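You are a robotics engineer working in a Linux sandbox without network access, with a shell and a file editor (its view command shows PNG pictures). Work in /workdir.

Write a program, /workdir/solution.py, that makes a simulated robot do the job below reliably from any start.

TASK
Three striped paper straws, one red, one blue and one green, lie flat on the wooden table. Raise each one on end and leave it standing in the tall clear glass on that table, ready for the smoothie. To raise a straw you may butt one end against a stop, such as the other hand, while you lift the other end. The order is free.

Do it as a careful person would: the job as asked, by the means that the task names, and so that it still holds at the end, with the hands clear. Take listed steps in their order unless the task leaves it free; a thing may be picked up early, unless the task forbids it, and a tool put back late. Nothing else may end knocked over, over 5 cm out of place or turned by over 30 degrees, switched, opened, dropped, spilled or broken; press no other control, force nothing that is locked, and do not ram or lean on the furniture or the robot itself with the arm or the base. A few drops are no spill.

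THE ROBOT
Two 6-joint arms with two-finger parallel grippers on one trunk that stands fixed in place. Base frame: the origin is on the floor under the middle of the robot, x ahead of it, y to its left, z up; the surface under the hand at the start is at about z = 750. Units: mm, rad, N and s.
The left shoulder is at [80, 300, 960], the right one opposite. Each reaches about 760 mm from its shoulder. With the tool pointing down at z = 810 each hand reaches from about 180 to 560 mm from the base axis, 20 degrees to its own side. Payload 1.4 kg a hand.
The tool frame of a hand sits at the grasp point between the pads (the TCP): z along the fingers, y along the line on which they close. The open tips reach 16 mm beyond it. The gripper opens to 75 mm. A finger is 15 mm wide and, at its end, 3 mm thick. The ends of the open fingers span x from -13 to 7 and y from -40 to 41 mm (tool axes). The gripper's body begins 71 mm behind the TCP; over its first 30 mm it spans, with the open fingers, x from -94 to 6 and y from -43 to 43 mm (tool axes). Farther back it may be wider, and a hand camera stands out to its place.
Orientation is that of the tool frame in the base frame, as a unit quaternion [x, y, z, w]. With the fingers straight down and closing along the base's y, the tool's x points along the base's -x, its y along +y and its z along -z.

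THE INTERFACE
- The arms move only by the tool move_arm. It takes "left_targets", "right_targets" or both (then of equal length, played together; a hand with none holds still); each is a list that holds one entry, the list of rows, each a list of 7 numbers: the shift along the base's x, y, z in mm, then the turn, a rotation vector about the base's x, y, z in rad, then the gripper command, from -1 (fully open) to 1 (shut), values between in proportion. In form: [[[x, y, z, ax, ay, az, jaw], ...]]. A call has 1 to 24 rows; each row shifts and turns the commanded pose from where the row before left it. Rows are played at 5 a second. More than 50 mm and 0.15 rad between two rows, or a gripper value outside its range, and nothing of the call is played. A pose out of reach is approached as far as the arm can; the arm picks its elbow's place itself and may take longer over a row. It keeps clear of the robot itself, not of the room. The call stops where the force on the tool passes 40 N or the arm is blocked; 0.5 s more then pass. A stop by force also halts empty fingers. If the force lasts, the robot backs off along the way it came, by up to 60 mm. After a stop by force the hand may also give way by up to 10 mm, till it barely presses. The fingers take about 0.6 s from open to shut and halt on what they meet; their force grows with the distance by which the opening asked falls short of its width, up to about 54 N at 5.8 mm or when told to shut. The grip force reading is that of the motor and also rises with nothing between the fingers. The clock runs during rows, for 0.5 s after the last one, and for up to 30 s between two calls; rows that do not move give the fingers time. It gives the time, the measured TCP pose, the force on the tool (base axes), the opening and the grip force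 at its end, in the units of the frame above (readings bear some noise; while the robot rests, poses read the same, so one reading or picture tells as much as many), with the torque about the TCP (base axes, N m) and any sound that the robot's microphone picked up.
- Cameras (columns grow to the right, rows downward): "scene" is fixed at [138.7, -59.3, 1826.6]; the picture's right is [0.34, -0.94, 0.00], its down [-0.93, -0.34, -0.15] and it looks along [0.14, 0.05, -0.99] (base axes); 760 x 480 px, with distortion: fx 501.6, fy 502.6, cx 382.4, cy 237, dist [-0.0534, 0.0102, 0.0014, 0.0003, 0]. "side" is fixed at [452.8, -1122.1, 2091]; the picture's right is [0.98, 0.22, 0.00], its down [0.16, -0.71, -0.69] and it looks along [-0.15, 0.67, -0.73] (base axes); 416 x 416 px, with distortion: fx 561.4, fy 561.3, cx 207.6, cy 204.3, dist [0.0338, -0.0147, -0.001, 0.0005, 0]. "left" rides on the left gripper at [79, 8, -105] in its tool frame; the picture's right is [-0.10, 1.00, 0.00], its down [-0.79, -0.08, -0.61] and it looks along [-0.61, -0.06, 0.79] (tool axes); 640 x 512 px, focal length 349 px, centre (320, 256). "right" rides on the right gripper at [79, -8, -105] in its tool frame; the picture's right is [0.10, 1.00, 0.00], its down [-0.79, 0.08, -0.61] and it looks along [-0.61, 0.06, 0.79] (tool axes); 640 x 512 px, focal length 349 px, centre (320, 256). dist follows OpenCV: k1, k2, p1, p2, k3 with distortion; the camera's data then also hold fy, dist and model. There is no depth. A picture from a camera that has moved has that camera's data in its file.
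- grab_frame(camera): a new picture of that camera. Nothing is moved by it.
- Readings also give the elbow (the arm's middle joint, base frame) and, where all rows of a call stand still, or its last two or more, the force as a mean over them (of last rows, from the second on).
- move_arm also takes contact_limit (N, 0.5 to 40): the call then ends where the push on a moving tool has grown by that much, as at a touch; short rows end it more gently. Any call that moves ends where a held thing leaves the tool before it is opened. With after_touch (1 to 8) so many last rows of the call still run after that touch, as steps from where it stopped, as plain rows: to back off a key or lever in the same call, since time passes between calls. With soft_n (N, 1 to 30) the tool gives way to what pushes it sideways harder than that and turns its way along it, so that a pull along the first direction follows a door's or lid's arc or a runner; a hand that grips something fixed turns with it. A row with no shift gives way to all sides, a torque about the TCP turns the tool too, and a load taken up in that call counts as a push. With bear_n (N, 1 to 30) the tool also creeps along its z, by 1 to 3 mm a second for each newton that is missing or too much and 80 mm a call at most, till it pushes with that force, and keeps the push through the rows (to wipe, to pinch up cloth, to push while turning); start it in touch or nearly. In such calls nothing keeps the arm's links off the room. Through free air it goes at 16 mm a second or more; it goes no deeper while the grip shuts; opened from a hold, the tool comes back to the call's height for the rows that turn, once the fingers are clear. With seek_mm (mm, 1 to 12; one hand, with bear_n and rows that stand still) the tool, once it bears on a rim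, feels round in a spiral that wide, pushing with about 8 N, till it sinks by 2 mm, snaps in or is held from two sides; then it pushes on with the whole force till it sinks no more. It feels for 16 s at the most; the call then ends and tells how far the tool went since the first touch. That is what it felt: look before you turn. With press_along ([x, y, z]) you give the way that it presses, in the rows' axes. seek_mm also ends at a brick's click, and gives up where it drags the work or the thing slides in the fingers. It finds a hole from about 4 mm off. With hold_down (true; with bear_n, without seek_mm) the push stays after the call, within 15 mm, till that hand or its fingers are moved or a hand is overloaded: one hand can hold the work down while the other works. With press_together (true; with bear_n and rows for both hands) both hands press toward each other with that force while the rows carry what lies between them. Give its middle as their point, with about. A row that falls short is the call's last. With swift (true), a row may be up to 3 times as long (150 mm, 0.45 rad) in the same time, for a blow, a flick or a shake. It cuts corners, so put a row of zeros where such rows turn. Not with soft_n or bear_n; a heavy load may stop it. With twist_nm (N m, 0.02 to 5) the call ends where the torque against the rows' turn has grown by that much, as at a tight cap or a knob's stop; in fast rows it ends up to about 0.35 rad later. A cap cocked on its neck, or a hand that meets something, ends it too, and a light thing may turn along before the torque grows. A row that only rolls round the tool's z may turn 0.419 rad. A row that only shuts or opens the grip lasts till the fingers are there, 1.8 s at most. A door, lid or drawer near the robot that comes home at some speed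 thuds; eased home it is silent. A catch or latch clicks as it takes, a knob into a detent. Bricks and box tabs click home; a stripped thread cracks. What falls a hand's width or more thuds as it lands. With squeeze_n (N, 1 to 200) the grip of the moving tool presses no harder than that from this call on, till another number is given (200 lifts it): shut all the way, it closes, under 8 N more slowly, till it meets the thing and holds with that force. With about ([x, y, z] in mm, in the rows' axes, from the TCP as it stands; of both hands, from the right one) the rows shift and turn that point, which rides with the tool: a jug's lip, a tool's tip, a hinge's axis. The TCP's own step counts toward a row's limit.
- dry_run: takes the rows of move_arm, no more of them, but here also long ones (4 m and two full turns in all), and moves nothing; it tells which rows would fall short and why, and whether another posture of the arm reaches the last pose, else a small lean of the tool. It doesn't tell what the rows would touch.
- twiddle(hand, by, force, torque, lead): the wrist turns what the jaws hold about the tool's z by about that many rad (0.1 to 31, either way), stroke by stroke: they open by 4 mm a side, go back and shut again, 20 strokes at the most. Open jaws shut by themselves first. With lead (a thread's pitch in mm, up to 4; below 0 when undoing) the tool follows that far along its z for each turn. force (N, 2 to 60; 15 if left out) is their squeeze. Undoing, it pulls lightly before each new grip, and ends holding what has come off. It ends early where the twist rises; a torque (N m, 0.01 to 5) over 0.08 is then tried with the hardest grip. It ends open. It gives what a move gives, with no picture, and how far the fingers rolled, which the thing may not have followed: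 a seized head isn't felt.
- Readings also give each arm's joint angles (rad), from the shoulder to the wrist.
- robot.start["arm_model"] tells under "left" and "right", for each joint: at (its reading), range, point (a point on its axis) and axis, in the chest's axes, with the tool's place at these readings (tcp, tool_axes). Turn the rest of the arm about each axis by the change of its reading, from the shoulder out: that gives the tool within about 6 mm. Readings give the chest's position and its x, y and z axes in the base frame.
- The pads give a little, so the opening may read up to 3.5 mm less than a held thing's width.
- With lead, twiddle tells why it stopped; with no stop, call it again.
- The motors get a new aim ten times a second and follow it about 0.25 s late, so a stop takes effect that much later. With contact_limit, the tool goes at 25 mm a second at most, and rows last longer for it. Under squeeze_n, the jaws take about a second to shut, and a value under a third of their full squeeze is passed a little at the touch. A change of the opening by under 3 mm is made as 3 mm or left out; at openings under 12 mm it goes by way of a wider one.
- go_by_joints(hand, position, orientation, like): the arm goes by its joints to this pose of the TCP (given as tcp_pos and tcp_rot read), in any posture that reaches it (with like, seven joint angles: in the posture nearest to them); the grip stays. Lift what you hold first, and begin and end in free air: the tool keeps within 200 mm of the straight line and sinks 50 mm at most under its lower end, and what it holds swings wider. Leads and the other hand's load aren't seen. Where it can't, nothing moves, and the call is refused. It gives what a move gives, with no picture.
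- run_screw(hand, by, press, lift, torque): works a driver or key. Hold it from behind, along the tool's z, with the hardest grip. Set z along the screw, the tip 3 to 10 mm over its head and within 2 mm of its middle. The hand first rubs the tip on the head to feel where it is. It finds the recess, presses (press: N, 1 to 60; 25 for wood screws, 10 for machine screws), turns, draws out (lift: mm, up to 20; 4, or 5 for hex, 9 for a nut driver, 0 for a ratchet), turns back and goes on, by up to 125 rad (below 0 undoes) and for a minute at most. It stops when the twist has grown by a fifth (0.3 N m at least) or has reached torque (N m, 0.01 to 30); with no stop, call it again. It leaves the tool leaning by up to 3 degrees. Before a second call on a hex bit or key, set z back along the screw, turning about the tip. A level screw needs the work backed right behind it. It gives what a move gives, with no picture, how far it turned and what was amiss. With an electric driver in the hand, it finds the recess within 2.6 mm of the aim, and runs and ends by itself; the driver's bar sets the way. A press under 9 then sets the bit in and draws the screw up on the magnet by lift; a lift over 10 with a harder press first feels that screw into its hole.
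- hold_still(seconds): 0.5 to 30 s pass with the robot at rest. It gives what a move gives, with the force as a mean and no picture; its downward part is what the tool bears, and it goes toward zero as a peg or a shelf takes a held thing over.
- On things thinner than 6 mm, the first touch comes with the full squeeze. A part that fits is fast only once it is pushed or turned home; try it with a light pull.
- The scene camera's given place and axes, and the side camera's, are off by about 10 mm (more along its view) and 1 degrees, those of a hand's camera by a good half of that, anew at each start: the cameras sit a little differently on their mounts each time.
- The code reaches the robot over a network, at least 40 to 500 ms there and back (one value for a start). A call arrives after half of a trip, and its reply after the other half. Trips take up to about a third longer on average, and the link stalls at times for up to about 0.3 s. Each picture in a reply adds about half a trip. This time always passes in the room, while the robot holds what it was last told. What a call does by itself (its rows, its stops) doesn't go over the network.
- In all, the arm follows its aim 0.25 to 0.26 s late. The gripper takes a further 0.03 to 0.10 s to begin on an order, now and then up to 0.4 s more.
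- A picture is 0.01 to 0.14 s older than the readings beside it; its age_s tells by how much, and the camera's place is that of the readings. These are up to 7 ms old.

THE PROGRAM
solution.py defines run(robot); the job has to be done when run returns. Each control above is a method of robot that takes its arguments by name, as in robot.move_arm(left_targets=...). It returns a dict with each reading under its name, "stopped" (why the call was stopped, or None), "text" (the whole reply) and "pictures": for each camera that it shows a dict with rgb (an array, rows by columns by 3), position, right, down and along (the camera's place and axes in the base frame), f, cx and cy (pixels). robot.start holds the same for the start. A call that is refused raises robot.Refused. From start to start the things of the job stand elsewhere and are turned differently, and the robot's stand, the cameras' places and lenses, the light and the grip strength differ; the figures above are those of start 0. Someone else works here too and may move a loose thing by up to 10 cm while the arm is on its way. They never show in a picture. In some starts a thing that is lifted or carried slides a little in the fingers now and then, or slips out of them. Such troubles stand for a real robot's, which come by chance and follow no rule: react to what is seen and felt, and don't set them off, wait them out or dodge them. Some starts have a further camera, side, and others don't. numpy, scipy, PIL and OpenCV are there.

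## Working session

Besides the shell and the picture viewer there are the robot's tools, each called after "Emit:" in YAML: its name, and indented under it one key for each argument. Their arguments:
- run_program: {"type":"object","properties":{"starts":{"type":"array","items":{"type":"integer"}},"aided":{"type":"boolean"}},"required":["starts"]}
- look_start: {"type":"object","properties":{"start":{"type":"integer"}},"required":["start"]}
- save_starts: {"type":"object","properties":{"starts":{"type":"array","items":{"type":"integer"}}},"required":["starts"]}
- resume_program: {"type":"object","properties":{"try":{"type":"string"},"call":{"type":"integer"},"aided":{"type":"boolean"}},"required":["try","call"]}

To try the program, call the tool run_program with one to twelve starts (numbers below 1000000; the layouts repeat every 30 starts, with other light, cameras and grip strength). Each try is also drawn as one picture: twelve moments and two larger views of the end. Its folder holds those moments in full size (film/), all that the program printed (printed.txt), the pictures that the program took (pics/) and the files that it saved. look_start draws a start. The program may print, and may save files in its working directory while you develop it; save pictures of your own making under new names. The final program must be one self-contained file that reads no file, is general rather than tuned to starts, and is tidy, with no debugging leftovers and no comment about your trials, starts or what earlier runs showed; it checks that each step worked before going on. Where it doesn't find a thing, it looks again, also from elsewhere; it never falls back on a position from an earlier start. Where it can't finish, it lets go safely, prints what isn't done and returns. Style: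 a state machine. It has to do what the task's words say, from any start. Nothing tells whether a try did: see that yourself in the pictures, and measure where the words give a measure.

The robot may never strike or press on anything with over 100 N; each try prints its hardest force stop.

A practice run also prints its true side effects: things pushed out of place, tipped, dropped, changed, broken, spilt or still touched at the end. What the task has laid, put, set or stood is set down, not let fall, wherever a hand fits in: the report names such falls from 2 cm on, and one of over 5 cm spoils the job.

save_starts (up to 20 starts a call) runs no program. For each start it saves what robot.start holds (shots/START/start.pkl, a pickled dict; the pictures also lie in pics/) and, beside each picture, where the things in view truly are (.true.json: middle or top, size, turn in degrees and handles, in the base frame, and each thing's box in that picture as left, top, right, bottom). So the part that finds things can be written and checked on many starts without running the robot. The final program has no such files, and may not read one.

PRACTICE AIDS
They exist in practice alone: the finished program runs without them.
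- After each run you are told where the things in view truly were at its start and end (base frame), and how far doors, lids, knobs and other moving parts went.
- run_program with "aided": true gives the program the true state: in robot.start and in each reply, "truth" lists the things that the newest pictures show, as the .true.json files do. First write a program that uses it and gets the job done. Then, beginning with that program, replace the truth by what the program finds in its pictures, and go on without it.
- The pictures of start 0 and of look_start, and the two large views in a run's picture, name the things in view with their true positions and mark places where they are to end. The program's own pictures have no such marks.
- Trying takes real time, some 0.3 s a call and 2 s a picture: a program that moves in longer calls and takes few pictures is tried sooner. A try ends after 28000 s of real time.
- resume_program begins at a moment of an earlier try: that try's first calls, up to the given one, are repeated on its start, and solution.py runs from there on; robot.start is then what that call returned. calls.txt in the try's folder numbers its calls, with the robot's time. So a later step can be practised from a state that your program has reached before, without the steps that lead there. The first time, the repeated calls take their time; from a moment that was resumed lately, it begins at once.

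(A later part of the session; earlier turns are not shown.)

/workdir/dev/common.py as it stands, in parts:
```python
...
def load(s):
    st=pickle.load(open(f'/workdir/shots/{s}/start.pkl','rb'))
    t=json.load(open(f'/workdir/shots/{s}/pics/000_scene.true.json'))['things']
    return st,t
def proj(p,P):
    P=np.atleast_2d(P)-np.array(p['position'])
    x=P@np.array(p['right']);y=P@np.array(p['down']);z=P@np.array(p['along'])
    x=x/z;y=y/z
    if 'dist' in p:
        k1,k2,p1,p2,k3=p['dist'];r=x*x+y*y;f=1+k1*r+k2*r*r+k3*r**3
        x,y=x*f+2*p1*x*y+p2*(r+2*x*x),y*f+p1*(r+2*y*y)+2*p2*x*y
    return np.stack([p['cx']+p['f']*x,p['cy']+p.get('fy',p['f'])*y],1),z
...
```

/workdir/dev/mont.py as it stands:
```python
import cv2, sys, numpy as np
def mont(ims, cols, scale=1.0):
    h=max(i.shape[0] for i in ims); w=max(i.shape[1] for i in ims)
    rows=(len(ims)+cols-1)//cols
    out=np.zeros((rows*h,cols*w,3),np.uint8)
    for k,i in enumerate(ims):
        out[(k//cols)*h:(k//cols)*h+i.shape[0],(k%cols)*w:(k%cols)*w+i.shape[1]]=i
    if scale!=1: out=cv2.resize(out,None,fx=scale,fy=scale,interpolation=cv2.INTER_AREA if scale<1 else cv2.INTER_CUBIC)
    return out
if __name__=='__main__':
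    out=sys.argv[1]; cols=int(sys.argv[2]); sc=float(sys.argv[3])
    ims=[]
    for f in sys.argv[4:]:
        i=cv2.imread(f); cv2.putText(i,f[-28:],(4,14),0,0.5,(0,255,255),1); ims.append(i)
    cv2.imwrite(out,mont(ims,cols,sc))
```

View /workdir/v/a.png

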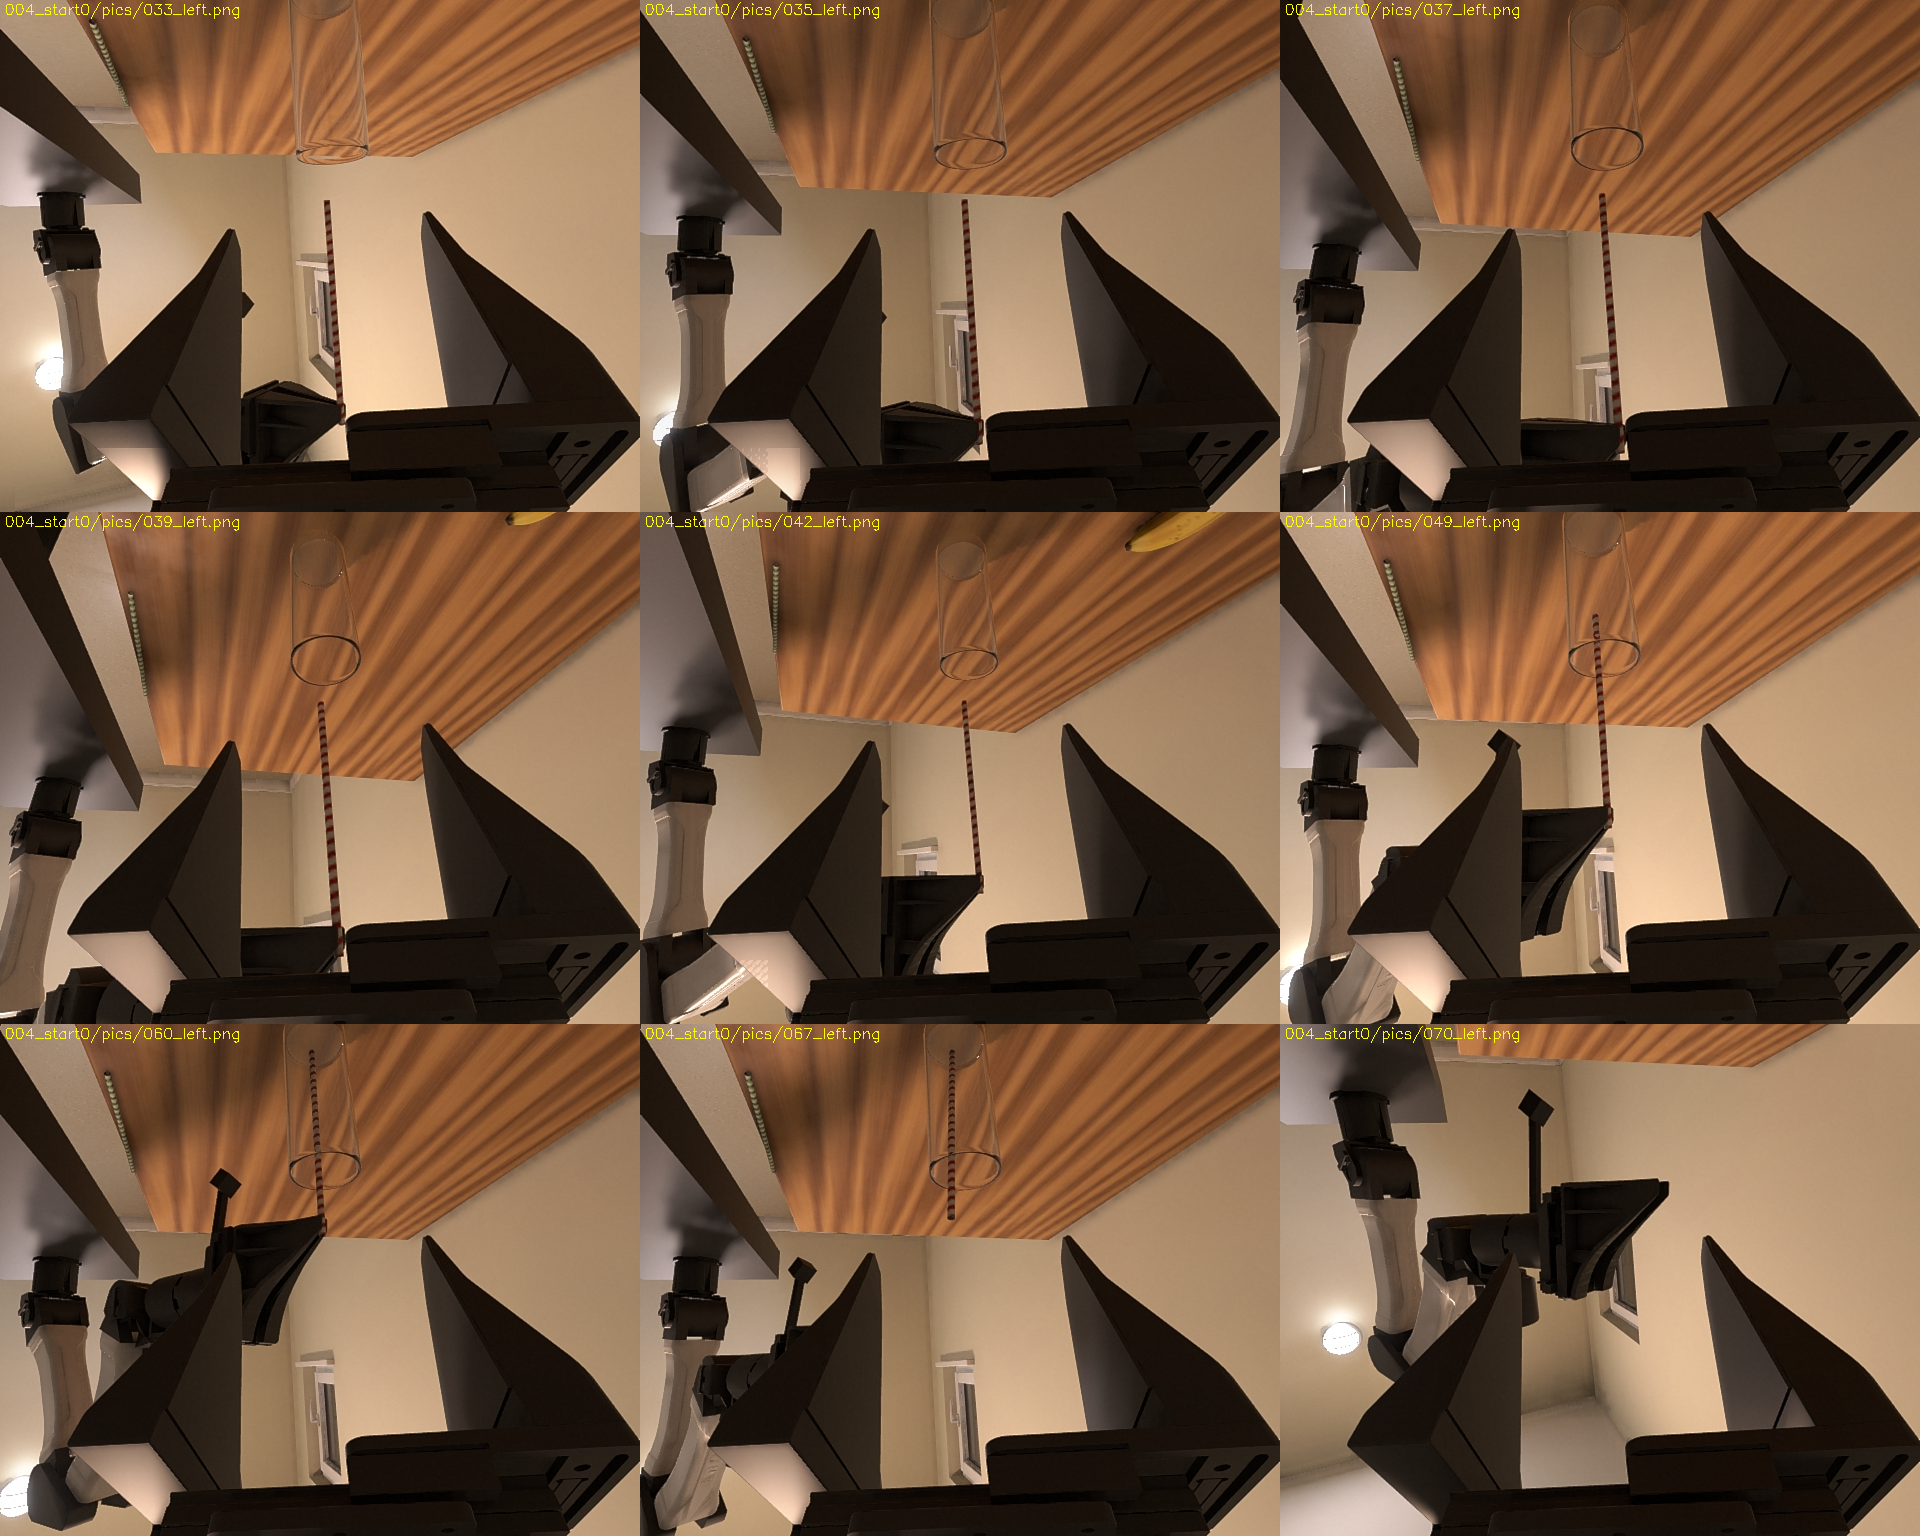

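```bash
cd /workdir; cat > dev/t5.py <<'E'
from common import *
from kin import *
from mont import mont
st,log=pickle.load(open('/workdir/runs/004_start0/log.pkl','rb'))
pics=[(r['pictures']['left'],i) for i,(t,r,c) in enumerate(log) if 'left' in r.get('pictures',{})]
g=lambda im:(255*(im/255.)**0.6).astype('u1')
ims=[cv2.resize(g(pics[k][0]['rgb'][20:420,270:390,::-1]),None,fx=2.6,fy=2.6,interpolation=cv2.INTER_CUBIC) for k in (1,3,5,7,12,15)]
cv2.imwrite('/workdir/v/a.png',mont(ims,6))
p,i=pics[-1]; r=log[i-1][1]
P=np.array(r['right_tcp_pos']);R=Rot.from_quat(r['right_tcp_rot']).as_matrix()
X,Z=np.meshgrid(np.arange(130,-150,-0.4),np.arange(-300,50,0.4),indexing='ij')
W=P+X.reshape(-1,1)*R[:,0]+Z.reshape(-1,1)*R[:,2]
uv,_=proj(p,W)
im=g(cv2.remap(p['rgb'][...,::-1].copy(),uv[:,0].reshape(X.shape).astype('f4'),uv[:,1].reshape(X.shape).astype('f4'),cv2.INTER_CUBIC))
for x in range(-140,130,20):
    for z in range(-300,50,20):
        cv2.circle(im,(int((z+300)/.4),int((130-x)/.4)),3 if x==0 or z==0 or z%100==0 else 1,(0,255,0),-1)
cv2.imwrite('/workdir/v/b.png',im); print(R.T@(p['position']-P))
E
cd dev; python3 t5.py
```

```text
[-24.58754999 278.76752222 121.76198479]
```

View /workdir/v/a.png

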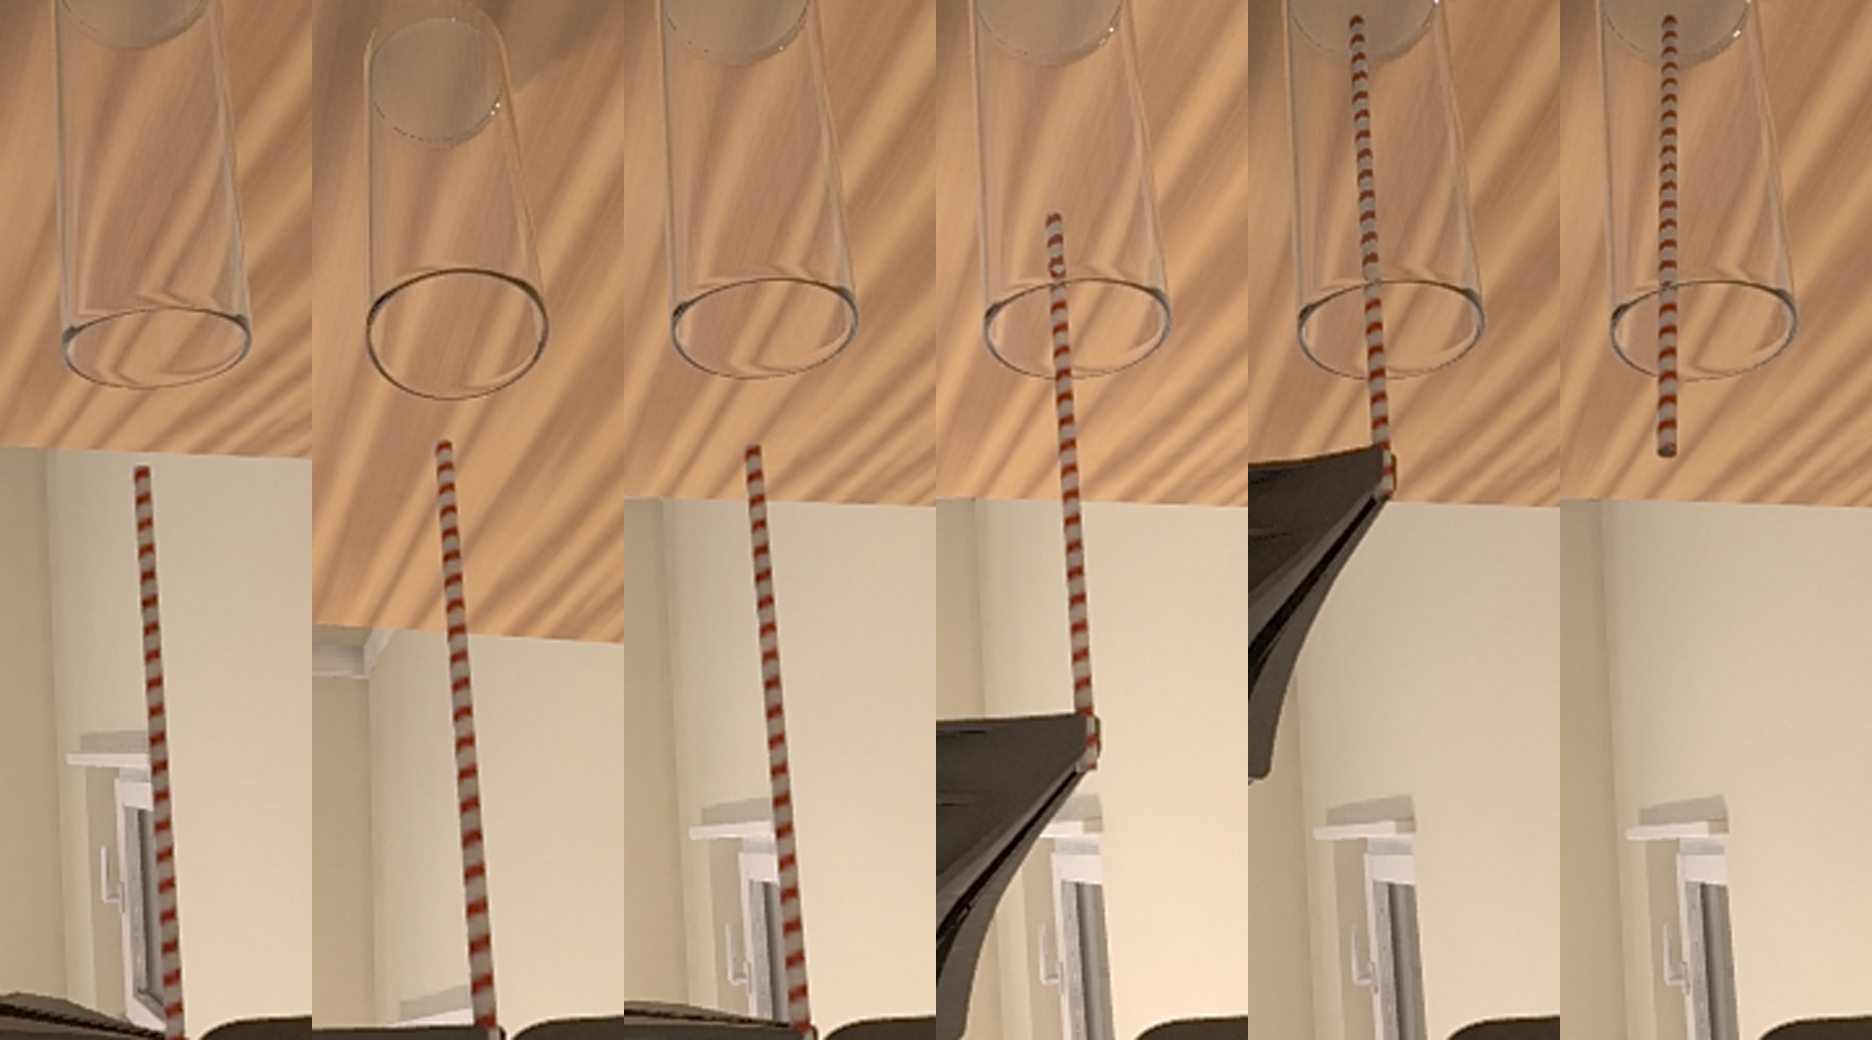

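View /workdir/v/b.png

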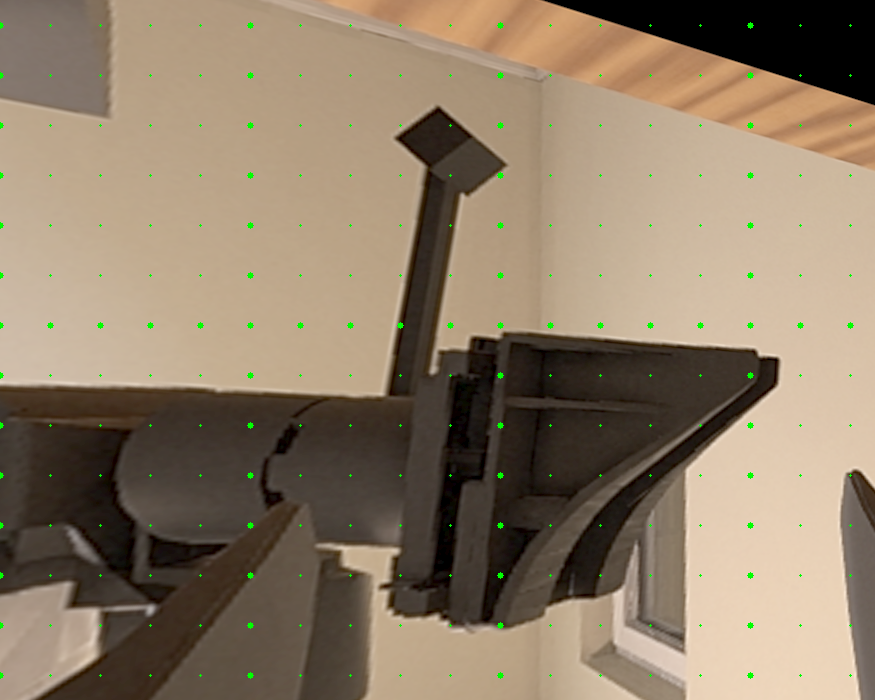

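```bash
cd /workdir; cat > dev/t6.py <<'E'
from common import *
from kin import *
from mont import mont
def box(im,p,lo,hi,sc):
    import itertools
    for ax in range(3):
        for c in itertools.product((0,1),repeat=2):
            P=np.zeros((40,3)); o=[a for a in range(3) if a!=ax]
            P[:,ax]=np.linspace(lo[ax],hi[ax],40)
            for a,k in zip(o,c): P[:,a]=(lo,hi)[k][a]
            uv,z=proj(p,P)
            for (u,v),zz in zip(uv,z):
                if zz>30 and abs(u)<3000 and abs(v)<3000: cv2.circle(im,(int(u*sc),int(v*sc)),1,(0,255,0),-1)
st,log=pickle.load(open('/workdir/runs/004_start0/log.pkl','rb'))
pics=[r['pictures']['left'] for i,(t,r,c) in enumerate(log) if 'left' in r.get('pictures',{})]
L=[(load(s)[0]['pictures']['side'],1.5) for s in (4,12,16,19)]+[(pics[2],1),(pics[-1],1)]
ims=[]
for p,sc in L:
    im=cv2.resize((255*(p['rgb'][...,::-1]/255.)**.6).astype('u1'),None,fx=sc,fy=sc); box(im,p,(-100,-440,820),(145,440,870),sc); ims.append(im)
cv2.imwrite('/workdir/v/a.png',mont(ims,3))
E
cd dev; python3 t6.py
```

```text
(no output)
```

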